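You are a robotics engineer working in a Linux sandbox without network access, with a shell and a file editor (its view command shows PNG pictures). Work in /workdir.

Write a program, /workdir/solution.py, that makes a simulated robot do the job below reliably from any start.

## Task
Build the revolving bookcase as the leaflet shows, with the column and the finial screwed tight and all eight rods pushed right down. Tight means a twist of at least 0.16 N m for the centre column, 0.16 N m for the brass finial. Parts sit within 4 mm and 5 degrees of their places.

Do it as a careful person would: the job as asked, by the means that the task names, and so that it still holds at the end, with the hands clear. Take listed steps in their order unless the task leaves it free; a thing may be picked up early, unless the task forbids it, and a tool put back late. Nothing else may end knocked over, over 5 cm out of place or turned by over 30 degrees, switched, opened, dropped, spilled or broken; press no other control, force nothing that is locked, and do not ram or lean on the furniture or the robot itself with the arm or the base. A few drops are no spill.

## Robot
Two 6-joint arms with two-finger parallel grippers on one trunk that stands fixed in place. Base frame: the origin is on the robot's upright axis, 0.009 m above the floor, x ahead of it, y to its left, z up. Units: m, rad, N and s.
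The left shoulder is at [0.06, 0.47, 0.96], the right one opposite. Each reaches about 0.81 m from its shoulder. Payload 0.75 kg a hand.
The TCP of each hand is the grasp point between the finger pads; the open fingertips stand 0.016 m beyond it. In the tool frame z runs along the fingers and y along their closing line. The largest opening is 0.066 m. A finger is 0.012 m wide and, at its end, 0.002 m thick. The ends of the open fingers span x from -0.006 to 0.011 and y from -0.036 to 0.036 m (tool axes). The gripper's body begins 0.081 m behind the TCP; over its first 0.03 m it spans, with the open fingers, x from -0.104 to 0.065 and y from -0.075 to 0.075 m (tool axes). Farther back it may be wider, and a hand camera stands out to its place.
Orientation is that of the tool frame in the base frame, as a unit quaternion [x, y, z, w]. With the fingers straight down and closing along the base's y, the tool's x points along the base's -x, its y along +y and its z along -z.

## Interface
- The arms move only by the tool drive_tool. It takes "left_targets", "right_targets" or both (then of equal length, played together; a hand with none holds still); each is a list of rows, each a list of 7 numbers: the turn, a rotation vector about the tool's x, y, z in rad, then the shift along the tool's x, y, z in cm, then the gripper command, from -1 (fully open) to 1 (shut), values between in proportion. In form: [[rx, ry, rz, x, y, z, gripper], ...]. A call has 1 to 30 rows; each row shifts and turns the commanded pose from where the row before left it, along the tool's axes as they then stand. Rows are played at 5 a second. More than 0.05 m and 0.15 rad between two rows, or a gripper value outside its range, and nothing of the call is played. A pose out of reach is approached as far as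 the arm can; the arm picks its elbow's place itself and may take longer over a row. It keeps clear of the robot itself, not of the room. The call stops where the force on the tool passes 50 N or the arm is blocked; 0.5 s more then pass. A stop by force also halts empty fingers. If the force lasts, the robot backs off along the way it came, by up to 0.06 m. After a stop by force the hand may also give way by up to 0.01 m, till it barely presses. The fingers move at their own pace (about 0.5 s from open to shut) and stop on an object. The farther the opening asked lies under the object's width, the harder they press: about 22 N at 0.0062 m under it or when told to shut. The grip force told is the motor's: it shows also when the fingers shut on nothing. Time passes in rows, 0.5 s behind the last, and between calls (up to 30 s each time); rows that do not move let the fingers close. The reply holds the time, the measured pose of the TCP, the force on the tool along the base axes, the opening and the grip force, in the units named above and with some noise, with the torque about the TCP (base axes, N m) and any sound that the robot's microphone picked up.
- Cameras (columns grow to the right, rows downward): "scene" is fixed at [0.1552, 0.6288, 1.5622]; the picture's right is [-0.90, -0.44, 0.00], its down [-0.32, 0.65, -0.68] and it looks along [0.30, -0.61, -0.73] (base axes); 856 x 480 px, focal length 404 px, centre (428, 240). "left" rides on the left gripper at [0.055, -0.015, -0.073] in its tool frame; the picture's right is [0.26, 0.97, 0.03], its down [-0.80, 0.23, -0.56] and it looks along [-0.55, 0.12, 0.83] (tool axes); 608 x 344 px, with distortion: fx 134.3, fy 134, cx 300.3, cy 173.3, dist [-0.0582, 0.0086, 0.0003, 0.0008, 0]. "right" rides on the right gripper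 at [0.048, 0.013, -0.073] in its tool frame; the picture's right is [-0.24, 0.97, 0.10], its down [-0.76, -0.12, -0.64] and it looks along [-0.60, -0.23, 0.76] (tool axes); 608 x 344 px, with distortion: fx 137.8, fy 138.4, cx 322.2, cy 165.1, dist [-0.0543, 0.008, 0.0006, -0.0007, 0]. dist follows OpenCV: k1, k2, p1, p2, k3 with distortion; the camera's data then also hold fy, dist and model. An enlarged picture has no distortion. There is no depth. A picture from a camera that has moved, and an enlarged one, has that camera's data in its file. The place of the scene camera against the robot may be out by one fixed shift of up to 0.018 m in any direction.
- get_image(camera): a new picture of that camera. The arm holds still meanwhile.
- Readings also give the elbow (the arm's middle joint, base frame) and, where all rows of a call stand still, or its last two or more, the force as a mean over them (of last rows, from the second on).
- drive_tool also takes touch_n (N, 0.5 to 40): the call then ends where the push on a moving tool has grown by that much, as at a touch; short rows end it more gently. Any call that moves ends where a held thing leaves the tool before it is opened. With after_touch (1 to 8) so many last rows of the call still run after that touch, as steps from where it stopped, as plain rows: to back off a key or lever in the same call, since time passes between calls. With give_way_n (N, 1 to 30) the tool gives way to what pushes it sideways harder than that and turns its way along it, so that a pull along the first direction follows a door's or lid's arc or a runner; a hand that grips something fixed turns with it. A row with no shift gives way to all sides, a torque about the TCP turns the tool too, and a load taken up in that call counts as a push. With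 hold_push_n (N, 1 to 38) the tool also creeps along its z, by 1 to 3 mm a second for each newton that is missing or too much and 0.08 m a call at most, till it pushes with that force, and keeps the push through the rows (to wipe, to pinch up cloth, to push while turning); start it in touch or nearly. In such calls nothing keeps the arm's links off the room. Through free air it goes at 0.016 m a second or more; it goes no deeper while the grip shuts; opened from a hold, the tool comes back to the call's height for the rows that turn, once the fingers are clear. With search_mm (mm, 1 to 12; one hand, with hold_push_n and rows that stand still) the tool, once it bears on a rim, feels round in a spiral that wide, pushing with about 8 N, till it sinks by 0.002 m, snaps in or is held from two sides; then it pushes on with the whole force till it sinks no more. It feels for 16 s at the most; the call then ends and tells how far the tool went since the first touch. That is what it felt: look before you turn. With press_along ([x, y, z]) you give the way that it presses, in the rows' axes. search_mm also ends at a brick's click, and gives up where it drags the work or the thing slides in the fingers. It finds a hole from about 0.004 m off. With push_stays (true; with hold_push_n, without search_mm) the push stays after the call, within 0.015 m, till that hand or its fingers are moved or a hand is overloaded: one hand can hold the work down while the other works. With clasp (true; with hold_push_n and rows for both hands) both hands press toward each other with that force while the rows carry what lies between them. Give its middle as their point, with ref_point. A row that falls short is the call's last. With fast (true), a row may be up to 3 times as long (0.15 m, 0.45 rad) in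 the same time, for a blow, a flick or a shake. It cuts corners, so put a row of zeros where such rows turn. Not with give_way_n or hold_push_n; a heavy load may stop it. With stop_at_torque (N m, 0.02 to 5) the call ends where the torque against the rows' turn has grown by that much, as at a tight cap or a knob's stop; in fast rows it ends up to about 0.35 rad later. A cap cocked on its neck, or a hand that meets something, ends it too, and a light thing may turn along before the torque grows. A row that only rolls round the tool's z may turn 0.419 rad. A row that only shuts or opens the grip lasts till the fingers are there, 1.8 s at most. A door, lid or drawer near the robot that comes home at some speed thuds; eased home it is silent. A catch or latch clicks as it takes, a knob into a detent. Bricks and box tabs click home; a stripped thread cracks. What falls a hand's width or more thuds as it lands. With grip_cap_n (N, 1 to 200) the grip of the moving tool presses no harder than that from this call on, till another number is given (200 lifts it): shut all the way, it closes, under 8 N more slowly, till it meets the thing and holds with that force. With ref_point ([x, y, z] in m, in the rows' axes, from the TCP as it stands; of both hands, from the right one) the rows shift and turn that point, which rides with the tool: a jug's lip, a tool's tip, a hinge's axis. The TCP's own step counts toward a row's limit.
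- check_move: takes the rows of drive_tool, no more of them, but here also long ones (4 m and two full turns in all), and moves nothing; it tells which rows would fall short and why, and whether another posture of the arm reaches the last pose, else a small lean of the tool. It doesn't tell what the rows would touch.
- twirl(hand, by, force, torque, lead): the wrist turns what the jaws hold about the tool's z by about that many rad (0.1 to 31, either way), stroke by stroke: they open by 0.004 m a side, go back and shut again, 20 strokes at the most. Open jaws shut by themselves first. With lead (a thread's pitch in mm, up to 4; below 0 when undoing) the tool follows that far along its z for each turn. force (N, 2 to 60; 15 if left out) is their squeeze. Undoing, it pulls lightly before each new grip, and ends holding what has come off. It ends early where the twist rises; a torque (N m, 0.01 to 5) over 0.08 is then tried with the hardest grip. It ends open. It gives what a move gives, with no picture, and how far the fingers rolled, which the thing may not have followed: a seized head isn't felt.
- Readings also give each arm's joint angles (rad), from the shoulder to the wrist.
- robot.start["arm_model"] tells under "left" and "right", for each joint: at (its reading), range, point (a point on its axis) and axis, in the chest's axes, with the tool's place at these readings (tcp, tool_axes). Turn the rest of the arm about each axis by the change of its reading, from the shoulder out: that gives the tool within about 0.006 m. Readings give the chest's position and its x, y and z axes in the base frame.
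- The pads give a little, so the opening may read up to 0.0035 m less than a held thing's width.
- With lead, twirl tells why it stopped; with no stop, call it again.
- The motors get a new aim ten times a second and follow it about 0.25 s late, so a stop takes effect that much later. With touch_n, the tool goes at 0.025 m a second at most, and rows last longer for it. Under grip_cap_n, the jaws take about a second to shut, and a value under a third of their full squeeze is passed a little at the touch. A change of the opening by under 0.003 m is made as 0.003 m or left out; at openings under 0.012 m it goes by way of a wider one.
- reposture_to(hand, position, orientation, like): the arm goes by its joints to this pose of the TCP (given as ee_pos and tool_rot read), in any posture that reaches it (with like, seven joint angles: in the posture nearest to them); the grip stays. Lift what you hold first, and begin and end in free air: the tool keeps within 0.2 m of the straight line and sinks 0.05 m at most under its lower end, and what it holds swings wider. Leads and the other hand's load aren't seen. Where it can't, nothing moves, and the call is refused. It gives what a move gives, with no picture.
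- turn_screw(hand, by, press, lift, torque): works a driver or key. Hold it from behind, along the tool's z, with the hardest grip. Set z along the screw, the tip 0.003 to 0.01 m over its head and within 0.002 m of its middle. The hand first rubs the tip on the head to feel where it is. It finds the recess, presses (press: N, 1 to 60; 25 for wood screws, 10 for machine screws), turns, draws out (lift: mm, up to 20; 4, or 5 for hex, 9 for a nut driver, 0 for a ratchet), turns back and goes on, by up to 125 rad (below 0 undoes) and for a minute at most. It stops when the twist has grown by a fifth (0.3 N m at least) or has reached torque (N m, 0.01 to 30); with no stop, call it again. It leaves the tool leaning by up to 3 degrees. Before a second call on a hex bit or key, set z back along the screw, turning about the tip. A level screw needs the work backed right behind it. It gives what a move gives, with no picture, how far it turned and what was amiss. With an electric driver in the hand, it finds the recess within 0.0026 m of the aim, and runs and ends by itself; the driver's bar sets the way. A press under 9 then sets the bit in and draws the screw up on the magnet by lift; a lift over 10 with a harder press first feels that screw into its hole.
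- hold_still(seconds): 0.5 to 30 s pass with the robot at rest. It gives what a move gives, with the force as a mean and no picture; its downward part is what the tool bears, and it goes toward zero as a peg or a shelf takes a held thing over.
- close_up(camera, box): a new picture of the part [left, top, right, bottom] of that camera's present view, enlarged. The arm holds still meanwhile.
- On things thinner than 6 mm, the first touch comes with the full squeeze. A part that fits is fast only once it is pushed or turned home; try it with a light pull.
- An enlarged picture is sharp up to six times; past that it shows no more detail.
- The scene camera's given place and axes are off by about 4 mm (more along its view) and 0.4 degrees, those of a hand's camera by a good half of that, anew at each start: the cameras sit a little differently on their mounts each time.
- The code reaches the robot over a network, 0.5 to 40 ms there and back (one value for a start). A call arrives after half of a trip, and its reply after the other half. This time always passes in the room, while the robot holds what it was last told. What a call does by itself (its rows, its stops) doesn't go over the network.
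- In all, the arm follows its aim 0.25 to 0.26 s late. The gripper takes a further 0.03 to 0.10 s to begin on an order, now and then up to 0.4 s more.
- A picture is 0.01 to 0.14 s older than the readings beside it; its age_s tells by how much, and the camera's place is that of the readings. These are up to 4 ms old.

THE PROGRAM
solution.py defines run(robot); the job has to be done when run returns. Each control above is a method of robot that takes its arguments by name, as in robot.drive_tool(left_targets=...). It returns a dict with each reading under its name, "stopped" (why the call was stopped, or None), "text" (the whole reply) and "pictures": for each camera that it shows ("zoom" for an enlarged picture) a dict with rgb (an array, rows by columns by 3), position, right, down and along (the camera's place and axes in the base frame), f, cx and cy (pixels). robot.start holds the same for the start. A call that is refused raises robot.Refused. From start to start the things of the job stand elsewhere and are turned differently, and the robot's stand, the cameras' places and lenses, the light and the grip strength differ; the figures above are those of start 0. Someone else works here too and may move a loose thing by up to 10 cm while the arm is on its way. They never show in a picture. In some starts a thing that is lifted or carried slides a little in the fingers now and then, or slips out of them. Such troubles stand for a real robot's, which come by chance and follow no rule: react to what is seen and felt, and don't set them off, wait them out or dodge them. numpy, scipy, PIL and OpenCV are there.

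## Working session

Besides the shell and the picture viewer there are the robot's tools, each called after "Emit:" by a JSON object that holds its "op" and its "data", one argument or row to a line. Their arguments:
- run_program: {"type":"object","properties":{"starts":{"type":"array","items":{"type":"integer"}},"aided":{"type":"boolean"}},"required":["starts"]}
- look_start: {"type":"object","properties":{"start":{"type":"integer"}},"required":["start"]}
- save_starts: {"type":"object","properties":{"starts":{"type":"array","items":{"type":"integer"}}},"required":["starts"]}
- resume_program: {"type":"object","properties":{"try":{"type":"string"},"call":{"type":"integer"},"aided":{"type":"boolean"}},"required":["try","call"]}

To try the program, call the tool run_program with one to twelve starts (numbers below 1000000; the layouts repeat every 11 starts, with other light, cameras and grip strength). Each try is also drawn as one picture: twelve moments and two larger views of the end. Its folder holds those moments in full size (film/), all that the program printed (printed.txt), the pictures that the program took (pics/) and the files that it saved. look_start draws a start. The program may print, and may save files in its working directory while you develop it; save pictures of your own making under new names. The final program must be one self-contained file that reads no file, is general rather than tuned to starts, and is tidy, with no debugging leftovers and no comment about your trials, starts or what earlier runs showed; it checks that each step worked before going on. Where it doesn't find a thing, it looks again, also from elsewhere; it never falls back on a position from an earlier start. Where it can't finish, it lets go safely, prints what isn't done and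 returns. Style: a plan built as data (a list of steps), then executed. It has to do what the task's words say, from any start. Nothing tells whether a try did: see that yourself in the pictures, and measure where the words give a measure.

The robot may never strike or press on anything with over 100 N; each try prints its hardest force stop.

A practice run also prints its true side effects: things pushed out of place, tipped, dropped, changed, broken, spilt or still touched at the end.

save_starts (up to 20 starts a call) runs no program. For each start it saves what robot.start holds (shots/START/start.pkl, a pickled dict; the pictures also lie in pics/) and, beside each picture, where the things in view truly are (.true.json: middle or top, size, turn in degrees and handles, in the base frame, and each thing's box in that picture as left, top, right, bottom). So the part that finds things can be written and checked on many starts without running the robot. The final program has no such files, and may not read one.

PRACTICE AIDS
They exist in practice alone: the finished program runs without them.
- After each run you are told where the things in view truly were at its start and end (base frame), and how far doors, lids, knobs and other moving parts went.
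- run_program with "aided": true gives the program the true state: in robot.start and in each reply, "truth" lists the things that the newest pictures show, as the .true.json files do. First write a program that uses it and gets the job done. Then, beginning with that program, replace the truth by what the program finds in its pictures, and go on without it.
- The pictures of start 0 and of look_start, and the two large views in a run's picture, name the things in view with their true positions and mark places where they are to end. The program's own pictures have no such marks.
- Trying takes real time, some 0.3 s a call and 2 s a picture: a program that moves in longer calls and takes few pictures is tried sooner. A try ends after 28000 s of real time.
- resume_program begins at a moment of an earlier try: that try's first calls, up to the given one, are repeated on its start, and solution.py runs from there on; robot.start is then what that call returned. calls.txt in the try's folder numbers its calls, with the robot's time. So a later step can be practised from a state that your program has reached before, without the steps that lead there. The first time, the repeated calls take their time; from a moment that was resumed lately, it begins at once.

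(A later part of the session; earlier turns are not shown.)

```bash
cd /workdir && cat src/e_arm.py src/b_shapes.py
```

```text
# ---------------------------------------------------------------- cameras and arms

PLAY = np.array([2.7, 19, 6, 2, 4, 3.5]) * 1e-3
STIFFNESS = np.array([200.0, 300, 230, 80, 100, 20])
STRAIN = np.array([2.8, 8.5, 6.0])
JOINT_STOPS = JOINT_RANGE[0] - [0.1, 0.1, 0.14, 0.1, 0.1, 0.06], JOINT_RANGE[1] + 0.04
SHOULDER, ROLL = np.eye(6)[[1, 5]]
WIDEST = 66 * MM
TREMOR = spread(0.2, 0.05)
FINGER_BALLS = MM * np.array([(3, 2, 11, 5.5), (2, 6, 0, 8), (1, 10, -14, 12), (-8, 13, -31, 12), (8, 13, -31, 12),
                              (-15, 16, -50, 13), (16, 16, -50, 13), (0, 16, -66, 16)])
HAND_BALLS = MM * np.array([(0, y, -91, 22) for y in (-57, -28, 0, 28, 57)]
                           + [(-88, 0, -117, 32), (-40, 0, -112, 28), (0, 0, -125, 33), (0, 0, -165, 42), (0, 0, -200, 40)])


class Setback(Exception):
    """Something went wrong that another try may mend."""


def picture_frame(picture):
    return pose(picture["position"], squared_up([picture["right"], picture["down"], picture["along"]]))


class Camera(Node):
    def __init__(self, name, picture, offset, parent=None):
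        super().__init__(offset, parent)
        self.name, self.gains = name, colour_cast(picture["rgb"])
        self.f, self.centre = float(picture["f"]), np.array([picture["cx"], picture["cy"]], float)
        self.size, self.barrel = np.array(picture["rgb"].shape[1::-1]), picture.get("dist", (0, 0))[:2]

    def pixels(self, points):
        local = apply(inverse(self.frame), points)
        flat = local[:, :2] / np.maximum(local[:, 2:], np.linalg.norm(local[:, :2], axis=1, keepdims=True) / 3)
        square = (flat ** 2).sum(1, keepdims=True)
        return self.centre + self.f * flat * (1 + self.barrel[0] * square + self.barrel[1] * square ** 2)

    def box(self, points, margin):
        """The part of the picture that holds the points with a margin in metres, or None."""
        padded = (np.asarray(points)[:, None] + margin * np.r_[np.eye(3), -np.eye(3)]).reshape(-1, 3)
        pixels = self.pixels(padded).clip(np.maximum(self.centre - 1.3 * self.f, 0), np.minimum(self.centre + 1.3 * self.f, self.size))
        if np.ptp(pixels, axis=0).min() < 2:
            return None
        half = np.maximum(np.ptp(pixels, axis=0), self.size / 6) / 2
        middle = np.clip((pixels.min(0) + pixels.max(0)) / 2, half, self.size - half)
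        return [int(round(v)) for v in (*(middle - half), *(middle + half))]


class Arm:
    """Drives one arm. Its joints are soft and trail their aim, so every aim leads by the play and the sag."""

    def __init__(self, robot, name, belief):
        self.robot, self.name, self.belief = robot, name, belief
        self.side = 1 if name == "left" else -1
        self.shoulder = np.array([0.06, 0.47 * self.side, 0.96])
        self.nominal = Linkage(self.shoulder)
        self.linkage = belief.add(Linkage(self.shoulder), np.r_[0.015, 0.012, 0.012, 0.04, 0.035, 0.05, spread(5, [0.3, 0.3, 0])])
        self.tool = belief.add(Node(np.eye(4), self.linkage), TREMOR)
        picture = robot.start["pictures"][name]
        read = pose(robot.start[name + "_ee_pos"], Rotation.from_quat(robot.start[name + "_tool_rot"]).as_matrix())
        self.mount = inverse(read) @ picture_frame(picture)
        self.camera = belief.add(Camera(name, picture, self.mount, self.tool), spread(2.5, 0.3))
        self.gaze = self.mount[:3, :3] @ unit([0, -min(0.55, 95 / self.camera.f), 1])
        self.read(robot.start)
        self.aim, self.opening, self.load = self.joints, WIDEST, None

    @property
    def joints(self):
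        return self.linkage.joints

    def read(self, reply):
        axes = Rotation.from_quat(reply[self.name + "_tool_rot"]).as_matrix()
        self.read_pose(pose(reply[self.name + "_ee_pos"], axes))
        self.width = float(reply[self.name + "_gripper_width"])
        self.force = np.array(reply.get(self.name + "_mean force", reply[self.name + "_ft_force"]), float)
        self.torque = np.array(reply[self.name + "_wrist_torque"], float)
        self.tool.offset = np.eye(4)
        self.belief.reset(self.tool, TREMOR)

    def read_pose(self, frame):
        joints = self.nominal.solve(frame)
        if np.isfinite(joints).all():
            self.linkage.read(joints)

    def balls(self, joints, opening):
        """Middles and radii of spheres that cover the arm, fingers first, for rows of joints."""
        elbow, _, tool = self.linkage.chain(joints)
        one = FINGER_BALLS + [0, opening / 2, 0, 0]
        hand = np.vstack([one, one * [1, -1, 1, 1], HAND_BALLS, np.r_[self.mount[:3, 3] - 6 * MM * EZ, 15 * MM]])
        middles = np.einsum("nij,mj->nmi", tool[:, :3, :3], hand[:, :3]) + tool[:, None, :3, 3]
        wrist, share = tool[:, :3, 3] - HAND_LENGTH * tool[:, :3, 2], np.arange(6)[:, None] / 6
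        links = [elbow[:, None] + share * (end - elbow)[:, None] for end in (wrist, self.shoulder)]
        return np.concatenate([middles] + links, 1), np.r_[hand[:, 3], np.full(12, 0.042)]

    def bodies(self):
        """The arm as shapes that hide things from a camera; the hand comes first."""
        tool, elbow = self.tool.frame, self.linkage.chain(self.joints)[0]
        wrist = apply(tool, -HAND_LENGTH * EZ)
        return [Body("finger", tool @ pose(EY * self.width / 2)), Body("thumb", tool @ pose(-EY * self.width / 2)), Body("palm", tool),
                Body("link", pose(wrist, swing(EZ, unit(elbow - wrist)))), Body("link", pose(self.shoulder - 0.3 * EZ)),
                Body("link", pose(self.shoulder, swing(EZ, unit(elbow - self.shoulder))))]

    @property
    def levers(self):
        """How the tool shifts for each joint's turn."""
        return self.linkage.jacobian(self.joints, self.tool.place)[:3]

    @property
    def push(self):
        """The force with which the tool bears down, as the shoulder feels it."""
        return self.levers[:, 1] @ self.force / self.levers[2, 1]

    def follow(self, path, trust=0.6, stride=6 * MM):
        """Passes through rows of joints. Where they come to rest tells, as far as trusted, where the aim really lies."""
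        if not np.isfinite(path).all() or norm(path[-1] - np.clip(path[-1], *JOINT_STOPS)) > 0.02:
            raise Setback("a pose is out of reach")
        firm = np.maximum(1 - 3e-3 / PLAY, 0)
        lead = np.clip((self.aim - self.joints) / PLAY, -firm, firm)
        start, before, aims = self.joints, self.joints, []
        for joints in path:
            moving = np.abs(joints - before) > 0.5e-3
            lead, before = np.where(moving, np.sign(joints - before), lead), np.where(moving, joints, before)
            aims += [start + lead * PLAY] * (not aims) + [joints + lead * PLAY]
        self.send(aims + aims[-1:] * 2, stride)
        slack = np.where((self.joints - start) * lead > 1.5e-3, lead, np.clip((self.aim - self.joints) / PLAY, -1, 1))
        self.aim = self.aim + trust * (self.joints + slack * PLAY - self.aim)

    def send(self, aims, stride=6 * MM, sway=0.145):
        rows, frame = [], self.nominal.forward(self.aim)
        for aim in aims:
            self.aim = np.clip(aim, *JOINT_STOPS)
            step = gap(self.nominal.forward(self.aim), frame)
            count = 1 + int(max(norm(step[:3]) / stride, norm(step[3:]) / sway))
            for _ in range(count):
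                shift, spin = (step / count).reshape(2, 3) @ frame[:3, :3]
                rows.append([float(v) for v in (*spin, *(100 * shift), np.clip(1 - 2 * self.opening / WIDEST, -1, 1))])
                frame = nudged(frame, step / count)
        for first in range(0, len(rows), 30):
            try:
                reply = self.robot.drive_tool(**{self.name + "_targets": rows[first:first + 30]})
                self.read(reply)
            except self.robot.Refused as refusal:
                reply = {"stopped": str(refusal) or "the move was refused"}
            if reply["stopped"]:
                self.aim = self.joints
                raise Setback(reply["stopped"])

    def glide(self, goal, pace=5 * MM, free=True):
        """Moves the tool along a straight line."""
        start = self.tool.frame
        step = gap(goal, start)
        count = 1 + int(max(norm(step[:3]), 0.15 * norm(step[3:])) / pace)
        self.follow(self.linkage.solve(np.array([nudged(start, step * k / count) for k in range(1, count + 1)])), 0.6 * free)

    def miss(self, goal, point=None):
        """How far a point that rides with the tool is from where the goal would have it."""
        point = self.tool.place if point is None else point
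        return apply(goal @ inverse(self.tool.frame), point) - point

    def yields(self):
        """Gives way, and tells so, if the joints bear more than friction and a carried part explain."""
        torques = np.r_[self.force, self.torque] @ self.linkage.jacobian(self.joints, self.tool.place)
        strained = (np.abs(torques[:3]) > STRAIN).any()
        if strained:
            self.ease()
        return strained

    def settle(self, goal, tolerance=2 * MM, rider=None):
        """Glides to a pose in free air and corrects until the tool, or a node that rides on it, is there."""
        for attempt in range(6):
            self.glide(goal)
            if self.yields():
                raise Setback("the hand met something")
            if norm(self.miss(goal, rider and rider.place) * [1, 1, 0.5]) < tolerance * (1 + 0.15 * attempt):
                return
        if norm(self.miss(goal)) > 15 * MM:
            raise Setback("the arm does not get there")

    def trim(self, rider, target, drop=0.0, tolerance=0.35 * MM):
        """Leaves the wrist still and lines a rider up so that the shoulder alone drops it onto the target."""
        for attempt in range(14):
            levers = self.linkage.jacobian(self.joints, rider.place)[:3, :3]
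            turns = np.linalg.solve(levers, target + drop * levers[:, 1] / levers[2, 1] - rider.place)
            errors = np.abs(turns) * np.linalg.norm(levers - np.outer(levers[:, 1], levers[2] / levers[2, 1]), axis=0)
            wanted = errors > tolerance * (1 + 0.08 * attempt)
            rise = rider.place[2] + wanted[2] * turns[2] * levers[2, 2] - target[2] - drop
            wanted[1], turns[1] = abs(rise) > 1.5 * MM + 0.2 * drop, -rise / levers[2, 1]
            if not wanted.any() or self.yields():
                return
            self.follow([self.joints + np.r_[turns * wanted, 0, 0, 0]])

    def sink(self, goal, force=8.0, swinging=False):
        """Goes down to a pose in short stages, or by the shoulder alone to its height; tells whether nothing stopped it."""
        calm, height = self.push, self.tool.place[2]
        while self.tool.place[2] > goal[2, 3] + 0.5 * MM:
            give = self.levers[2, 1] ** 2 / STIFFNESS[1]
            if self.push > calm + force or self.tool.place[2] - height > 12 * MM + 1.5 * force * give:
                return False
            height -= np.clip(self.tool.place[2] - goal[2, 3], 3 * give, (5 if swinging else 8) * give)
            if swinging:
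                self.follow([self.joints + SHOULDER * (height - self.tool.place[2]) / self.levers[2, 1]], 0, 2 * MM)
            else:
                self.glide(shifted(goal, (height - goal[2, 3]) * EZ), 3 * MM, free=False)
        return True

    def press(self, force, roll=0.0):
        """Bears straight down, or pulls up, on something fixed, and then rolls the hand."""
        torques = -force * self.levers[2] * [0, 1, 1, 0, 0, 0]
        aim = self.joints + np.sign(torques) * PLAY + torques / STIFFNESS
        self.send([aim] + [aim + roll * ROLL] * 2, 3 * MM, 0.06)

    def ease(self):
        """Takes all strain off the joints."""
        self.send([self.joints] * 2)

    def jaws(self, opening):
        self.opening = opening
        self.send([self.aim] * 4)


# ---------------------------------------------------------------- shapes (in mm, at nominal size)

RED, OAK, PINE, BRASS, POLISHED, IRON, STEEL, GLARE, HOLLOW, HAND = range(10)
WOODS = RED, OAK, PINE
OUTLINE, OVERLAP, CREASE, RIM = range(4)


def edge_rows(points, tangents, outward, kind, material):
    """Edge samples as rows: point, tangent, outward direction, kind of edge, material."""
    rows = np.empty((len(points), 11))
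    rows[:, :3], rows[:, 3:6], rows[:, 6:9], rows[:, 9], rows[:, 10] = points, tangents, outward, kind, material
    return rows


def line_rows(a, b, outward, kind, material, spacing):
    count = int(np.clip(round(norm(b - a) / spacing), 0, 160))
    share = (np.arange(count) + 0.5) / max(count, 1)
    return edge_rows(a + share[:, None] * (b - a), unit(b - a), outward, kind, material)


def outside(excess):
    """Signed distance from a box, given by how much a point exceeds it along each axis."""
    return np.linalg.norm(np.maximum(excess, 0), axis=-1) + np.minimum(excess.max(-1), 0)


class Block:
    """A box with bevelled edges."""

    def __init__(self, low, high, material, bevel=1.0):
        self.low, self.high = np.array(low, float), np.array(high, float)
        self.material, self.bevel = material, bevel

    def corners(self):
        return np.array([np.where([i & 1, i & 2, i & 4], self.high, self.low) for i in range(8)])

    def skin(self):
        ticks = [np.linspace(a, b, 2 + int((b - a) / 24)) for a, b in zip(self.low, self.high)]
        return np.stack(np.meshgrid(*ticks), -1).reshape(-1, 3)

    def distance(self, points):
        return outside(np.maximum(self.low - points, points - self.high))

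    def edges(self, eye, spacing):
        middle, half = (self.low + self.high) / 2, (self.high - self.low) / 2 - self.bevel
        rows = []
        for k in range(3):
            along, first, second = np.roll(np.eye(3), -k, axis=0)
            for a, b in ((first, second), (first, -second), (-first, second), (-first, -second)):
                core = middle + (a + b) * half
                faces = [face for face in (a, b) if (eye - core) @ face > self.bevel]
                if faces:
                    outward = unit(np.cross(along, eye - core))
                    outward *= np.sign(outward @ (a + b)) or 1
                    kind, bulge = (OUTLINE, outward) if len(faces) == 1 else (CREASE, unit(a + b))
                    grazing = unit(eye - core) @ min(faces, key=lambda face: face @ outward) < 0.2
                    ends = core + self.bevel * bulge + np.outer([-1, 1], along * half)
                    rows.append(line_rows(*ends, outward, kind, GLARE if grazing else self.material, spacing))
        return rows

    def hit(self, eye, rays):
        rays = np.where(np.abs(rays) < 1e-12, 1e-12, rays)
        a, b = (self.low - eye) / rays, (self.high - eye) / rays
        near, far = np.minimum(a, b).max(1), np.maximum(a, b).min(1)
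        return np.where((near < far) & (near > 0), near, np.inf), np.full(len(rays), self.material)


class Turned:
    """A solid of revolution about z; the profile lists radius, height and the material from there on."""

    def __init__(self, *profile):
        self.r, self.z, self.material = np.array(profile, float).T
        self.normal = unit(np.c_[np.diff(self.z), -np.diff(self.r)])

    def corners(self):
        ring = np.array([heading(a) for a in np.arange(8) * np.pi / 4])
        return np.concatenate([r * ring + z * EZ for r, z in zip(self.r, self.z)])

    def skin(self):
        heights = np.linspace(self.z.min(), self.z.max(), 2 + int(np.ptp(self.z) / 15))[1:-1]
        return np.concatenate([self.corners(), heights[:, None] * EZ])

    def distance(self, points):
        flat = np.c_[np.hypot(points[:, 0], points[:, 1]), points[:, 2]][:, None]
        start, run = np.c_[self.r, self.z][:-1], np.c_[np.diff(self.r), np.diff(self.z)]
        share = np.clip(((flat - start) * run).sum(-1) / (run * run).sum(-1), 0, 1)
        nearest = np.linalg.norm(flat - start - share[..., None] * run, axis=-1).min(1)
        solid = self.material != HOLLOW
        return np.where(flat[:, 0, 0] < np.interp(points[:, 2], self.z[solid], self.r[solid], 0, 0), -nearest, nearest)

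    def edges(self, eye, spacing):
        away, facing = max(norm(eye[:2]), 1e-6), bearing(eye)
        rows = []
        for i, (out, up) in enumerate(self.normal):
            if out > 0.05 and self.material[i] != HOLLOW:
                limit = (self.r[i] - up / out * (eye[2] - self.z[i])) / away
                for side in (1, -1) if abs(limit) < 1 else ():
                    radial = heading(facing + side * np.arccos(limit))
                    a, b = (self.r[j] * radial + self.z[j] * EZ for j in (i, i + 1))
                    grazing = norm(np.cross(unit(eye - a), unit(b - a))) ** 2 * spacing < 0.08 * self.r[i] * (self.material[i] == RED)
                    rows.append(line_rows(a, b, out * radial + up * EZ, OUTLINE, GLARE if grazing else self.material[i], spacing))
            if i and self.r[i] > 0 and self.normal[i - 1, 0] * up - self.normal[i - 1, 1] * out > 0:
                rows.append(self.ridge(i, eye, spacing))
        return rows

    def ridge(self, i, eye, spacing):
        count = int(np.clip(2 * np.pi * self.r[i] / spacing, 8, 240))
        angle = np.arange(count) * 2 * np.pi / count
        radial = np.c_[np.cos(angle), np.sin(angle), np.zeros(count)]
        points = self.r[i] * radial + self.z[i] * EZ
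        before, after = (out * radial + up * EZ for out, up in self.normal[i - 1:i + 1])
        first, second = (((eye - points) * n).sum(1) > 0 for n in (before, after))
        tangents = np.cross(EZ, radial)
        if self.material[i] == HOLLOW:
            return edge_rows(points, tangents, -radial, RIM, self.material[i - 1])[first]
        if self.material[i - 1] == HOLLOW:
            return edge_rows(points, tangents, -radial, RIM, self.material[i])[second]
        rows = edge_rows(points, tangents, before + after, np.where(first & second, CREASE, OUTLINE),
                         np.where(first, self.material[i - 1], self.material[i]))
        return rows[first | second if self.normal[i - 1] @ self.normal[i] < 0.5 else first ^ second]

    def hit(self, eye, rays):
        out, up = self.normal.T
        r0, r1, z0, z1 = self.r[:-1], self.r[1:], self.z[:-1], self.z[1:]
        rise = np.where(np.abs(rays[:, 2:]) < 1e-12, 1e-12, rays[:, 2:])
        aa, ab, bb = (rays[:, :2] ** 2).sum(1)[:, None], (rays[:, :2] @ eye[:2])[:, None], eye[:2] @ eye[:2]
        flat = np.abs(out) < 0.02
        slope = -up / np.where(flat, 1, out)
        base = r0 + slope * (eye[2] - z0)
        a, b, c = aa - (slope * rise) ** 2, ab - base * slope * rise, bb - base ** 2
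        with np.errstate(invalid="ignore", divide="ignore"):
            reach = np.where(flat, (z0 - eye[2]) / rise, (-b - np.sign(out) * np.sqrt(b * b - a * c)) / a)
            height, radius = eye[2] + reach * rise, np.sqrt(aa * reach ** 2 + 2 * ab * reach + bb)
            inside = np.where(flat, (radius - r0) * (radius - r1), (height - z0) * (height - z1)) <= 0
            reach = np.where(inside & (reach > 0), reach, np.inf)
        return reach.min(1), self.material[reach.argmin(1)]


class Recesses:
    """The dark mouths of a board's rod holes and grooves, repeated at each quarter turn."""

    def __init__(self, hole_height, hole_radius, groove_height=None):
        self.hole_height, self.hole_radius, self.groove_height = hole_height, hole_radius, groove_height

    def edges(self, eye, spacing):
        if eye[2] < self.hole_height + 0.3 * norm(eye[:2]):
            return []
        count = int(np.clip(12 * self.hole_radius / spacing, 6, 20))
        radial = np.array([heading(a) for a in np.arange(count) * 2 * np.pi / count])
        mouth = self.hole_height * EZ + self.hole_radius * radial
        rows = [edge_rows(hole + mouth, np.cross(EZ, radial), -radial, RIM, RED) for hole in ROD_HOLES]
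        for groove in GROOVES if self.groove_height else ():
            for side in (1, -1):
                for a, b, inward in (([-59, 4.4, 0], [59, 4.4, 0], -EY), ([60.5, -3, 0], [60.5, 3, 0], -EX)):
                    a, b = apply(groove, side * np.array([a, b])) + self.groove_height * EZ
                    rows.append(line_rows(a, b, groove[:3, :3] @ inward * side, RIM, RED, 1.5 * spacing))
        return rows


class Moved:
    """A shape away from the origin."""

    def __init__(self, shape, place):
        self.shape, self.place = shape, place

    def corners(self):
        return self.shape.corners() + self.place

    def distance(self, points):
        return self.shape.distance(points - self.place)

    def edges(self, eye, spacing):
        return [rows + np.r_[self.place, np.zeros(8)] for rows in self.shape.edges(eye - self.place, spacing)]

    def hit(self, eye, rays):
        return self.shape.hit(eye - self.place, rays)


class Hull:
    """A convex piece of the robot, which only hides things."""

    def __init__(self, points):
        self.points, self.planes = np.array(points, float), ConvexHull(points).equations

    def corners(self):
        return self.points

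    def hit(self, eye, rays):
        slope = rays @ self.planes[:, :3].T
        reach = -(self.planes @ np.r_[eye, 1]) / np.where(np.abs(slope) < 1e-12, 1e-12, slope)
        near, far = np.where(slope < 0, reach, 0).max(1), np.where(slope < 0, np.inf, reach).min(1)
        return np.where(near < far, near, np.inf), np.full(len(rays), HAND)


def finger(*sections):
    """A stretch of a finger from cross-sections: z, least x, greatest x, inner y, outer y."""
    return Hull([(x, y, z) for z, *span in sections for x in span[:2] for y in span[2:]])


SPINS = np.arange(0, 360, 15) * DEG
ANY_TURN = np.array([upright((0, 0, 0), spin) for spin in SPINS])
QUARTERS = ANY_TURN[::6]
ROD_HOLES = np.array([apply(quarter, hole) for quarter in QUARTERS for hole in ([98.3, 57.1, 0], [98.3, 98.3, 0])])
GROOVES = QUARTERS @ pose([44.6, 25.7, 0])
RACK_SLOTS = [pose([x, y, 6]) for x in (-70, 70) for y in (-24, 24)]
STAND_HOLES = [pose([x, y, 6]) for x in (-75, -25, 25, 75) for y in (-23, 23)]

SHAPES = {
    "foot": [Turned((0, 0, IRON), (80.2, 0, IRON), (80.2, 9.8, IRON), (54.7, 15.3, IRON), (22, 20.5, IRON), (22, 26, IRON),
                    (6, 26, STEEL), (6, 75.7, STEEL), (3.8, 77, STEEL), (3.8, 87.5, STEEL), (2.8, 88.5, STEEL), (0, 88.5, STEEL))],
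    "ring": [Turned((6.4, 0, POLISHED), (20, 0, POLISHED), (21, 1, POLISHED), (21, 9, POLISHED), (20, 10, BRASS),
                    (6.4, 10, HOLLOW), (6.4, 0, HOLLOW))],
    "shelf": [Block([-110, -110, 0], [110, 110, 16.5], RED, 0.6),
              Turned((19, 16.5, RED), (19, 39, RED), (18, 40, RED), (6.3, 40, HOLLOW), (6.3, 16.5, HOLLOW))],
    "column": [Turned((3.9, 12, HOLLOW), (3.9, 0, RED), (17.8, 0, RED), (17.8, 15.1, RED), (13.7, 21.5, RED),
                      (15.6, 59.3, RED), (13.6, 98.3, RED), (17.7, 104.6, RED), (17.7, 130, RED), (5.8, 130, STEEL),
                      (5.8, 157, STEEL), (3.6, 158.5, STEEL), (3.6, 169, STEEL), (2.6, 170, STEEL), (0, 170, STEEL))],
    "partition": [Block([-60, -4, 0], [60, 4, 161], OAK, 0.6)],
    "top": [Block([-110, -110, 0], [110, 110, 10], RED, 0.6),
            Turned((18.7, 10, RED), (18.7, 27, RED), (17.7, 28, RED), (6.2, 28, HOLLOW), (6.2, 10, HOLLOW))],
    "rod": [Turned((0, 0, POLISHED), (1.2, 0, POLISHED), (2.9, 4, POLISHED), (2.9, 172.5, POLISHED), (7, 172.5, POLISHED),
                   (7, 185, POLISHED), (0, 189, POLISHED))],
    "finial": [Turned((0, 0, POLISHED), (14.5, 0, POLISHED), (14.5, 12.5, POLISHED), (13.5, 12.5, POLISHED),
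                      (6, 18, POLISHED), (8.5, 23, POLISHED), (1.6, 31.5, POLISHED), (0, 31.5, POLISHED))],
    "rack": [Block([-140.2, -41.8, 0], [140.2, 41.8, 30.6], PINE)],
    "stand": [Block([-100.5, -42.7, 0], [100.5, 42.7, 37.7], PINE)],
    "plinth": [Block([-400, -600, 785], [186, 600, 845], HAND)],
    "link": [Block([-36, -36, -30], [36, 36, 335], HAND)],
    "palm": [Block([-22, -76, -104], [22, 76, -71], HAND), Block([-116, -25, -140], [-30, 25, -95], HAND),
             Block([-36, -36, -200], [36, 36, -100], HAND)],
}
for side, name in ((1, "finger"), (-1, "thumb")):
    sections = np.array([(17, -3.5, 9.5, -0.7, 2), (-30, -20.5, 19.5, 4, 23), (-42, -25, 28, 5, 26),
                         (-56, -28, 29, 6.5, 26), (-75, -20, 20, 6.5, 26)]) * [1, 1, 1, side, side]
    SHAPES[name] = [finger(*sections[:2]), finger(*sections[1:])]
HOLDERS = {"rack": ("partition", RACK_SLOTS), "stand": ("rod", STAND_HOLES)}
MARKS = {"shelf": [Recesses(16.5, 4.4, 16.3)], "top": [Recesses(9.5, 3.3)]}
CORNERS = {kind: np.concatenate([shape.corners() for shape in shapes]) for kind, shapes in SHAPES.items()}
```

```bash
cd /workdir && cat src/z_dev.py 2>/dev/null || cat z_dev.py; cat build.py; cat l.sh o.sh fk.sh ed.py
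```

```text
# ================================================================ development only
import pickle, time, traceback, os, base64, zlib, io
np.set_printoptions(precision=1, suppress=True, linewidth=220, legacy='1.25')
class D: setbacks = 0; calls = 0; t = 0; log = None; data = []; view = None; im = None; last = None; hist = []; quiet = None; resumed = False
class Abort(BaseException): pass
def log(*a):
    print('[%d]' % D.calls, *a, file=D.log); D.log.flush()
class Pk(pickle.Pickler):
    def persistent_id(s, o):
        if isinstance(o, type) and globals().get(o.__name__) is o and o.__name__ not in ('Rotation', 'ConvexHull'): return o.__name__
        if type(o) is list:
            for k, v in SHAPES.items():
                if v is o: return 'SHAPES[%r]' % k
class Upk(pickle.Unpickler):
    def persistent_load(s, n): return OldHandle if n == 'Handle' else eval(n)
class OldHandle:
    def __new__(c, *a): return Handle(*(a[:2] + a[3:] if len(a) == 6 else a))
def checkpoint(i, job):
    with open('ck%04d.pkl' % D.calls, 'wb') as f: Pk(f).dump((i, D.calls, job))
def mm(v): return np.round(np.asarray(v) * 1000, 1)
class Proxy:
    def __getattr__(s, n):
        if n.startswith('__'): raise AttributeError(n)
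        f = getattr(D.robot, n)
        if n in ('start', 'Refused'): return f
        def g(**k):
            D.calls += 1
            r = f(**k); D.t = r.get('time', D.t)
            if n not in ('close_up', 'get_image'):
                D.last = r
                std = ('ee_pos', 'tool_rot', 'ft_force', 'mean force', 'wrist_torque', 'gripper_width', 'grasp_force', 'joint angles', '_elbow', 'chest', 'joints allow', 'time:')
                x = [l for l in r['text'].split('\n') if l and not any(q in l for q in std)]
                if x or n != 'drive_tool': log('  !', n, {a: b for a, b in k.items() if 'targets' not in a}, x)
            return r
        return g
def wrapm(cls, name, before=None, after=None):
    f = getattr(cls, name)
    def g(s, *a, **k):
        c = before(s, *a, **k) if before else None
        r = f(s, *a, **k)
        if after: after(s, r, c, *a, **k)
        return r
    setattr(cls, name, g)
def _obs(s, r, c, view, part, leeway=None):
    if view is None: return log('   obs', part.kind, 'out of sight')
    d = gap(part.frame, c)
    with open('obs.pkl', 'ab') as f: Pk(f).dump(dict(n=D.calls, k=view.k, cam=view.camera.name, gains=view.camera.gains, frame=view.frame, f=view.f, part=part.twin(part.frame), on=getattr(part.parent, 'kind', 'table' if part.parent is s.table else 'hand'), cov=s.belief.sighting(part, view.camera)[1], r=r, screens=[(b.kind, b.frame.astype('f4'), b.size) for b in s.screens(view.camera, part)]))
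    log('   obs', view.camera.name, part.kind, 'hidden' if r is None else '%.2f' % r, ' '.join('(%.2f n%d s%.1f)' % x for x in D.hist), mm(d[:3]), d[3:] / DEG)
    if D.view is not view: D.view, D.im = view, np.clip(view.rgb, 0, 255).astype(np.uint8)[:, :, ::-1].copy()
    e = Edges(view, part, s.screens(view.camera, part), 7)
    for p, kd in zip(e.pixels, e.kind):
        cv2.circle(D.im, tuple(int(x) for x in np.round(p * 16)), 14, [(0, 255, 0), (0, 255, 160), (255, 255, 0), (255, 0, 255)][int(kd)] if (r or 0) >= TRUSTED else (0, 0, 255), -1, cv2.LINE_AA, 4)
    cv2.putText(D.im, str(D.calls), (4, 18), 0, 0.6, (0, 255, 255), 2)
    cv2.imwrite('o%04d.jpg' % D.calls, D.im, [1, 85])
D.k = 0
wrapm(View, '__init__', lambda s, *a: (setattr(s, 'k', D.k), setattr(D, 'k', D.k + 1)))
def _pre(s, view, part, leeway=None):
    D.hist = []; return part.frame.copy()
wrapm(Scene, 'observe', _pre, _obs)
wrapm(Scene, 'fit', None, lambda s, r, c, *a: D.hist.append((r.support, r.count, r.surprise)))
wrapm(Scene, 'search', None, lambda s, r, c, b, *a, **k: log(' search', b.kind, *[('%.2f' % r.support, mm(r.found.place), round(r.found.yaw / DEG), round(tilt(r.found.frame) / DEG), round(r.found.size, 3)) for r in r[:2]]))
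wrapm(Arm, 'send', lambda s, *a, **k: s.aim.copy(), lambda s, r, c, *a, **k: D.data.append(dict(n=D.calls, h=s.name, before=c, aim=s.aim.copy(), q=s.joints.copy(), f=s.force, tq=D.last[s.name + '_wrist_torque'], w=s.width, load=s.load and s.load.kind)))
wrapm(Arm, 'glide', None, lambda s, r, c, goal, *a, **k: D.quiet is None and log('  glide', s.name, mm(goal[:3, 3]), 'miss', mm(s.miss(goal, s.load and s.load.place)), gap(goal, s.tool.frame)[3:] / DEG, 'F', s.force, 'w', mm(s.width), '' if k.get('free', True) else 'contact'))
wrapm(Arm, 'trim', lambda *a, **k: D.calls, lambda s, r, c, rider, target, *a, **k: log('  trim', D.calls - c, 'off', mm(rider.place - target)))
wrapm(Arm, 'sink', lambda s, *a, **k: (setattr(D, 'quiet', []), s.push), lambda s, r, c, goal, *a, **k: (log('  sink', r, k, 'miss', mm(s.miss(goal, s.load and s.load.place)), 'push %.0f' % c[1], [round(x) for x in D.quiet], 'F', s.force), setattr(D, 'quiet', None)))
wrapm(Arm, 'follow', None, lambda s, *a, **k: D.quiet is not None and D.quiet.append(s.push))
wrapm(Arm, 'jaws', lambda s, *a, **k: s.tool.place, lambda s, r, c, *a, **k: log('  jaws', s.name, mm(s.width), 'moved', mm(s.tool.place - c), 'F', s.force))
wrapm(Pilot, 'travel', lambda *a, **k: time.process_time(), lambda s, r, c, arm, goal, *a, **k: log(' travel', arm.name, mm(goal[:3, 3]), 'miss', mm(arm.miss(goal)), 'q', np.round(arm.joints / DEG), 'cpu %.1f' % (time.process_time() - c)))
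wrapm(Hands, 'seize', lambda s, part, r, *a: log(' take', part.kind, mm(part.place), r.arm.name, round(r.cost, 2), 'dir', np.round(100 * r.hold[:3, 2]), mm(r.hold[:3, 3])))
wrapm(Hands, 'revolve', lambda s, parts, a: log(' revolve %.0f' % (a / DEG)))
wrapm(Arm, 'press', lambda s, *a, **k: s.tool.place, lambda s, r, c, *a, **k: log('  press', np.array(a), 'moved', mm(s.tool.place - c), 'F', s.force, 'twist', s.torque[2]))
wrapm(Arm, 'yields', lambda s: s.force, lambda s, r, c: r and log('  YIELDS', c))
wrapm(Hands, 'release', lambda s, move, goal, *a: log('  release at', mm(move.arm.load.place - goal.place), 'tilt %.1f' % (tilt(move.arm.load.frame) / DEG)))
wrapm(Hands, 'examine', None, lambda s, r, c, p: log('  examined', p.kind, mm(p.offset[:3, 3] / p.size), 'tilt %.1f' % (tilt(p.frame) / DEG)))
def upgrade(job):
    job.__dict__.setdefault('wanted', None)
    for a in job.scene.arms: a.__dict__.setdefault('torque', np.zeros(3))
    if not hasattr(job.hands, 'posts'):
        job.hands.posts = {}; job.hands.focus = None if job.hands.site is None else (job.hands.site + np.outer([0.06, 0.22], EZ), job.scene.parts)
    job.__dict__.setdefault('berth', None); job.hands.__dict__.setdefault('lost', None); job.hands.__dict__.setdefault('girth', 0.01); job.hands.__dict__.setdefault('fumbled', [])
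    if job.hands.focus and len(job.hands.focus) == 2: job.hands.focus += (0.3,)
    if not hasattr(job.scene, 'mapped'):
        m = np.zeros(FINE_GRID.shape[:2], bool)
        if job.bare is not None: m[np.rint((job.bare[:, 1] + .8) / .004).astype(int), np.rint((job.bare[:, 0] - .17) / .004).astype(int)] = 1
        job.scene.mapped = grown(m, 8)
def state(job):
    log('STATE size %.4f table %.1f' % (job.belief.size, 1000 * job.scene.height), 'site', job.site is not None and mm(job.site))
    for p in job.scene.parts:
        log('  part', p.kind, mm(p.place), 'yaw %.1f tilt %.1f' % (p.yaw / DEG, tilt(p.frame) / DEG), 'on', getattr(p.parent, 'kind', '-'), mm(p.offset[:3, 3] / job.belief.size))
def traced(i, step):
    def act(job, *a):
        if D.resumed: D.resumed = False; raise Setback('resumed')
        log('STEP', i, step.title, 't %.0f cpu %.0f' % (D.t, time.process_time())); D.job = job
        checkpoint(i, job)
        try: return step.action(job, *a)
        except Setback as e:
            log('SETBACK', e, ' <- '.join(f.name for f in traceback.extract_tb(e.__traceback__)[::-1] if f.name != 'g'))
            checkpoint(i, job)
            D.setbacks += 1
            if D.setbacks > STRICT: raise Abort(str(e))
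            raise
        except Exception:
            log('BUG', traceback.format_exc()); checkpoint(i, job); raise
    return step._replace(action=act)
_run, _Job = run, Job
def run(robot):
    global PLAN
    D.robot, D.log, first = robot, open('log.txt', 'w'), 0
    if RESUME:
        first, D.calls, job = Upk(io.BytesIO(zlib.decompress(base64.b64decode(RESUME)))).load()
        Job.__init__ = lambda s, r: s.__dict__.update(job.__dict__)
        D.job = job; upgrade(job)
    if FIRST: first = FIRST
    if 'extra' in globals() or LAST < 99: Job.stand_down = lambda s: 0
    PLAN = [traced(i, s) for i, s in enumerate(PLAN)][first:LAST]
    try:
        _run(Proxy())
        if 'extra' in globals(): extra(D.job)
    except (Exception, Abort) as e:
        log(traceback.format_exc()); print('FAILED', repr(e))
    finally:
        checkpoint(first + len(PLAN), D.job) if not os.path.exists('ck%04d.pkl' % D.calls) else 0
        state(D.job); pickle.dump(D.data, open('data.pkl', 'wb')); log('END t %.0f cpu %.0f' % (D.t, time.process_time()))
wrapm(Hands, 'right', lambda s, part: (lambda r: log(' right', mm(part.place), r.arm.name, round(r.cost, 2), 'dir', np.round(100 * (part.frame @ r.hold)[:3, 2]), mm(r.hold[:3, 3]), 'q', np.round(r.arm.linkage.solve(part.frame @ r.hold) / DEG)))(s.flank(part)))
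wrapm(Hands, 'gauge', None, lambda s, r, c, p, *a: log('  gauged', p.kind, mm(p.offset[:3, 3] / p.size), 'tilt %.1f' % (tilt(p.offset) / DEG)))
wrapm(Hands, 'shortfall', None, lambda s, r, c, *a: log('  shortfall', mm(r)))
wrapm(Hands, 'review', None, lambda s, r, c, *a: len(s.boards) > 1 and log('  skew %.1f' % (D.job.skew / DEG)))
_recover = Job.recover
def _rec(job):
    try: _recover(job)
    except Exception as e:
        log('SETBACK in recover' if isinstance(e, Setback) else 'BUG ' + traceback.format_exc(), e, ' <- '.join(f.name for f in traceback.extract_tb(e.__traceback__)[::-1] if f.name != 'g'))
        D.setbacks += 3
        if D.setbacks > STRICT: raise Abort(str(e))
        raise
Job.recover = _rec
def _sk(s, sought, tiles, *a, **k):
    if k.get('fallen'):
        with open('seek%04d.pkl' % D.calls, 'wb') as f: Pk(f).dump((D.job, sought, [(v.k, v.camera.name, v.frame, v.f, c) for v, c in tiles]))
    return time.process_time()
wrapm(Scene, 'search', _sk, lambda s, r, c, *a, **k: k and log(' search cpu %.0f' % (time.process_time() - c)))
wrapm(Job, 'relay', lambda s, part, *a: log(' relay', part.kind))
wrapm(Job, 'stow', lambda s, part, *a: log(' stow', part.kind))
"""build.py [final] [last=N] [ck=path] [loose=N setbacks allowed] [first=step] [rec: recover first] [x=extra.py]"""
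import sys,glob,base64,zlib
a=dict((x.split('=')+[1])[:2] for x in sys.argv[1:])
s=''.join(open(f).read() for f in sorted(glob.glob('/workdir/src/*.py')))
if 'final' not in a:
    s+=open('/workdir/z_dev.py').read()
    s+='\nLAST=%s\nSTRICT=%s\nRESUME=%r\n'%(a.get('last',99),'%s\nFIRST=%s'%(a.get('loose',0),a.get('first',0)),base64.b64encode(zlib.compress(open(a['ck'],'rb').read())) if 'ck' in a else None)
    if 'rec' in a: s+='D.resumed=True\n'
    if 'x' in a: s+=open(a['x']).read()
compile(s,'solution.py','exec')
open('/workdir/solution.py','w').write(s)
#!/bin/bash
# l.sh RUNDIR FROM TO [grep -E pattern]
awk -v a=$2 -v b=$3 '/^\[/{n=substr($1,2)+0; if(n>=a&&n<=b&&$2!="part"&&$2!="Traceback")print}' runs/$1/log.txt | grep -E "${4:-.}" | sed -E 's/ +/ /g; s/\[ /[/g; s/ \]/]/g; s/-0\.([] ])/0\1/g; s/\.([] ])/\1/g; s/ \[0 0 0\]//g; s/([^0-9])0\.([0-9])/\1.\2/g' | sed -E 's/([0-9])\.\./\1./g' | cut -c1-170
#!/bin/bash
# o.sh RUNDIR COLS SCALE n n n...
d=runs/$1; c=$2; s=$3; shift 3; rm -f v/a.png
python3 mont.py $c $s $(for n in "$@"; do printf "$d/o%04d.jpg " $n; done)
#!/bin/bash
cd /workdir; (timeout 550 python3 fake.py ck/s{0,1,2,3,4}/ck0000.pkl & timeout 550 python3 fake.py ck/s{5,7,8,9,10}/ck0000.pkl; wait)
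def sub(f,a,b):
    f='/workdir/src/'+f+'.py'
    s=open(f).read(); assert s.count(a)==1,(f,s.count(a),a); open(f,'w').write(s.replace(a,b))
def method(f,name,text):
    """replace def/class `name` (with its indentation) by text"""
    import re
    f='/workdir/src/'+f+'.py';s=open(f).read()
    m=list(re.finditer(r'^( *)(def|class) '+name+r'\b',s,re.M));assert len(m)==1,(name,len(m));m=m[0]
    e=re.compile(r'\n+(?= {0,%d}\S)'%len(m.group(1))).search(s,m.end())
    open(f,'w').write(s[:m.start()]+text.strip('\n')+(s[e.start():] if e else '\n'))
```

```bash
cd /workdir && ./l.sh 045_start1001 640 720 | head -120; ./l.sh 042_start1001 560 660 'STEP|SETB|take|stow|relay|jaws|gauged|search' | head -40
```

```text
[654] jaws left 21.8 moved F [3.1 -1.8 .8]
[655] glide left [555 187.4 970.4] miss [-.3 -1.1 .9] [-.3 -.2 .1] F [-5.6 3.7 -1.8] w 21.8 
[657] obs scene shelf .65 (.65 n107 s.5) (.67 n107 s.6) [-.2 0 0] [0 0 .2]
[657] obs right shelf .84 (.84 n274 s1.0) [0 0 -.1]
[659] obs scene shelf .62 (.62 n109 s.5) (.66 n109 s.6) [0 0 .1]
[659] obs left shelf .76 (.76 n156 s.9) [.2 -.1 0] [0 0 -.2]
[660] obs left partition .45 (.45 n80 s2.5)
[661] obs scene partition .54 (.63 n233 s3.5)
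[662] obs right partition .95 (.95 n133 s3.0) [3.8 -2.4 .5] [-.8 3.8 .1]
[662] STEP 10 partition 3 in its groove t 1116 cpu 1
[662] take partition [567 179.1 736.9] left 3.85 dir [0 -26 -97] [3 3.4 143]
[663] travel left [572.8 183.4 929.8] miss [.7 .6 6.3] q [-31 48 41 5 83 -131] cpu .0
[664] obs left partition .89 (.89 n115 s1.9) [1.1 2.3 -.3] [-.2 .1 .1]
[665] glide left [574 186.2 914.5] miss [-.4 -.8 .4] [-.1 -.2 0] F [5.6 -3.5 .7] w 31.8 
[666] obs left partition .92 (.92 n109 s1.3) [.3 .3 -.1] [.1 -.1 0]
[667] glide left [574.1 186.3 883.4] miss [.5 .1 -1.1] [.1 -.1 .2] F [.5 -.1 .9] w 31.8 
[668] obs left partition .83 (.83 n110 s1.2) [.1 0 -.1] [0 -.1 0]
[670] trim 2 off [.3 -.3 1.3]
[671] jaws left 7.8 moved [-.4 -.9 -.1] F [.7 -.9 3.6]
[672] glide left [573.9 185 930.5] miss [4.3 -2.4 11.7] [-.4 -.9 0] F [.3 -.4 -4.9] w 7.4 
[673] glide left [573.9 185 930.5] miss [2 -2 3.4] [-.3 -.5 0] F [2.5 -1.3 -3.6] w 7.4 
[674] obs left partition .85 (.85 n60 s.7) [5.6 1.1 .9] [.5 -2.5 .1]
[675] obs scene partition .63 (.63 n250 s1.6) (.61 n250 s.5) [.2 1.2 .1] [.7 0 -.1]
[676] obs right partition .71 (.71 n172 s1.4) (.70 n171 s.3) [-.1 .4 -.2] [.2 0 .1]
[678] travel left [423.8 47.7 949.3] miss [-1.1 -.8 -4.1] q [-48 48 35 -4 97 -23] cpu .2
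[679] obs left shelf .88 (.88 n213 s1.2) [.1 0 0]
[680] obs scene shelf .75 (.75 n298 s.6)
[681] obs right shelf .82 (.82 n277 s1.1) [-.1 0 0]
[682] obs left partition .93 (.53 n69 s1.1) (.93 n72 s1.0) [5.4 -5.6 -.1] [-2.5 -2.7 -.3]
[683] obs scene partition .96 (.96 n172 s1.8) [1.1 -.6 .8] [-.2 -.3 .1]
[684] obs right partition .89 (.89 n153 s1.6) [-.2 0 -.4] [0 .1 0]
[685] glide left [424.8 47 941.3] miss [-3 .6 -1.6] [.3 .6 0] F [-2 2.6 -1] w 7.0 
[686] glide left [424.8 47 941.3] miss [-.9 -.6 .1] [-.1 .1 -.2] F [-.5 .6 -.7] w 7.0 
[687] glide left [395.9 35.6 933.3] miss [.6 -.1 3.8] [-.3 -.3 .2] F [5.5 -6.6 -.1] w 7.0 
[688] glide left [395.9 35.6 933.3] miss [-.9 -1.3 1.8] [-.2 .3 -.3] F [4.3 -5.2 -.2] w 7.0 
[689] obs left shelf .84 (.84 n132 s1.2)
[690] obs scene shelf .78 (.78 n317 s.7)
[691] obs right shelf .80 (.80 n250 s1.5)
[692] obs left partition .85 (.85 n56 s.6) [-.2 -.2 0] [-.1 .1 -.1]
[693] obs scene partition .99 (.99 n92 s.9) [.5 -.3 .1] [-.1 -.2 0]
[694] obs right partition .88 (.74 n102 s1.2) (.88 n101 s1.0) [-.1 1.9 -.4] [.8 -.2 2.3]
[705] trim 11 off [1.9 -1.8 7.9]
[711] sink True {'swinging': True} miss [2.7 -4.2 -.4] push -1 [0, -2, -2, 1, 2, 5] F [-1.9 3.5 5]
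[713] obs left partition .80 (.80 n33 s1.9) [-.2 -.8 .2] [-.5 .3 -1.9]
[714] obs scene partition .96 (.96 n58 s.9) [1.1 .4 -.1] [.1 -.5 -.1]
[715] obs right partition .82 (.82 n83 s1.6) [1.2 -1.9 .1] [-.7 -.5 -.1]
[715] shortfall -1.4
[715] release at [-1.1 2 -.2] tilt 1.4
[715] trim 0 off [.6 -.4 0]
[717] jaws left 32.2 moved [-.6 -.5 .1] F [.9 -1.2 -.1]
[718] glide left [391.1 40.3 953.8] miss [-.5 .9 -4] [.2 .1 -.1] F [-.2 .1 -1.5] w 32.2 
[720] obs scene shelf .74 (.74 n286 s.5) (.74 n286 s.5) [.1 .1 0] [0 0 .2]
[720] obs right shelf .76 (.76 n236 s.8) [-.2 -.1 0] [0 0 -.1]
[565] jaws left 32.2 moved F [1.5 -3 .7]
[568] STEP 9 partition 2 in its groove t 994 cpu 59
[568] take partition [584.3 325.4 736.5] left .23 dir [-17 0 -98] [-.7 0 143.8]
[578] jaws left 7.0 moved F [2 -.7 -.1]
[637] jaws left 32.2 moved [.1 -.1 .1] F [1.1 -1.6 .2]
[640] STEP 10 partition 3 in its groove t 1080 cpu 62
[640] take partition [562.9 183.4 736.7] left 1.22 dir [0 -9 -100] [3 1.1 143.4]
[651] jaws left 7.8 moved [-.5 0 0] F [-1.4 .1 1.6]
[652] SETBACK stopped in row 16 (left hand): the held thing left the tool; the commanded pose is now the measured one send <- follow <- glide <- settle <- take <- fetch <
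[654] jaws left 21.8 moved F [3 -1.4 1.1]
```

```bash
cd /workdir && for r in runs/04[0-2]_start*; do grep -h ' take partition' $r/log.txt | sed -E 's/ +/ /g' | awk -v r=$(basename $r) '{print r, $0}'; done | grep -oE "^[0-9a-z_]+ .*dir \[[^]]*\]" | sed -E 's/take partition \[[^]]*\]//' | awk '{s=$0; sub(/.*dir \[ ?/,"",s); split(s,a," "); c=a[2]+0; if(c<0)c=-c; n[c]++; if(c>0) print} END{for(k in n) print "cant",k,n[k]}'
```

```text
040_start298 [595]  left 1.02 dir [ 0. -9. -100.]
040_start398 [548]  left 0.84 dir [-17. -9. -98.]
040_start398 [602]  left 1.06 dir [-50. -9. -86.]
040_start398 [677]  left 1.72 dir [-64. -9. -76.]
040_start398 [755]  left 2.42 dir [-86. -9. -50.]
040_start400 [538]  left 0.99 dir [-17. -9. -98.]
040_start400 [588]  left 1.34 dir [ 0. -9. -100.]
040_start400 [702]  left 1.16 dir [-34. -9. -94.]
040_start401 [662]  left 1.18 dir [-34. -9. -94.]
040_start401 [720]  left 1.78 dir [-64. -9. -76.]
040_start401 [826]  left 3.68 dir [-48. -26. -84.]
040_start401 [895]  left 4.02 dir [-74. -26. -62.]
040_start401 [909]  left 4.7 dir [-74. -26. -62.]
040_start402 [649]  left 1.18 dir [ 17. -9. -98.]
040_start403 [624]  left 1.18 dir [ 0. -9. -100.]
040_start404 [598]  left 1.17 dir [ 17. -9. -98.]
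040_start405 [667]  left 0.91 dir [-17. -9. -98.]
041_start406 [708]  left 0.72 dir [ 0. -9. -100.]
041_start495 [741]  left 1.22 dir [ 0. -9. -100.]
041_start497 [537]  left 0.8 dir [-17. -9. -98.]
041_start497 [596]  left 1.0 dir [-50. -9. -86.]
041_start497 [674]  left 1.67 dir [-64. -9. -76.]
041_start497 [747]  left 2.3 dir [-86. -9. -50.]
041_start498 [733]  left 1.16 dir [ 0. -9. -100.]
041_start499 [552]  left 1.05 dir [ 0. -9. -100.]
041_start499 [625]  left 1.14 dir [-34. -9. -94.]
041_start500 [566]  left 1.15 dir [-17. -9. -98.]
041_start500 [620]  left 1.78 dir [-50. -9. -86.]
041_start500 [703]  left 3.81 dir [-62. -26. -74.]
041_start500 [782]  left 3.97 dir [-74. -26. -62.]
041_start500 [796]  left 3.72 dir [-85. -17. -49.]
041_start504 [731]  left 1.16 dir [ 0. -9. -100.]
041_start504 [804]  left 1.05 dir [-50. -9. -86.]
042_start1001 [640]  left 1.22 dir [ 0. -9. -100.]
042_start1001 [711]  left 5.31 dir [ 74. 26. -62.]
042_start1001 [1769]  left 0.55 dir [ 0. -9. -100.]
042_start1002 [598]  left 0.88 dir [ 0. -9. -100.]
042_start1003 [540]  left 0.82 dir [-17. -9. -98.]
042_start1003 [594]  left 1.05 dir [-50. -9. -86.]
042_start1003 [733]  left 1.71 dir [-64. -9. -76.]
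042_start1003 [811]  left 2.42 dir [-86. -9. -50.]
042_start1004 [580]  left 1.49 dir [-17. -9. -98.]
042_start1005 [595]  left 0.85 dir [ 0. -9. -100.]
042_start1005 [672]  left 1.18 dir [-34. -9. -94.]
042_start1006 [544]  left 1.14 dir [-17. -9. -98.]
042_start1006 [600]  left 1.81 dir [-64. -9. -76.]
042_start1006 [677]  left 3.78 dir [-48. -26. -84.]
042_start1006 [764]  left 3.93 dir [-62. -26. -74.]
042_start1006 [777]  left 4.76 dir [-74. -26. -62.]
042_start1006 [794]  left 4.75 dir [-84. -26. -48.]
042_start1006 [811]  left 5.42 dir [-84. -26. -48.]
042_start1006 [827]  left 5.5 dir [-74. -26. -62.]
042_start1006 [842]  left 6.12 dir [-74. -26. -62.]
042_start1007 [604]  left 0.86 dir [ 17. -9. -98.]
042_start1009 [709]  left 1.05 dir [ 0. -9. -100.]
042_start1010 [626]  left 1.35 dir [-17. -9. -98.]
cant 0 182
cant 9 42
cant 17 1
cant 26 13
```

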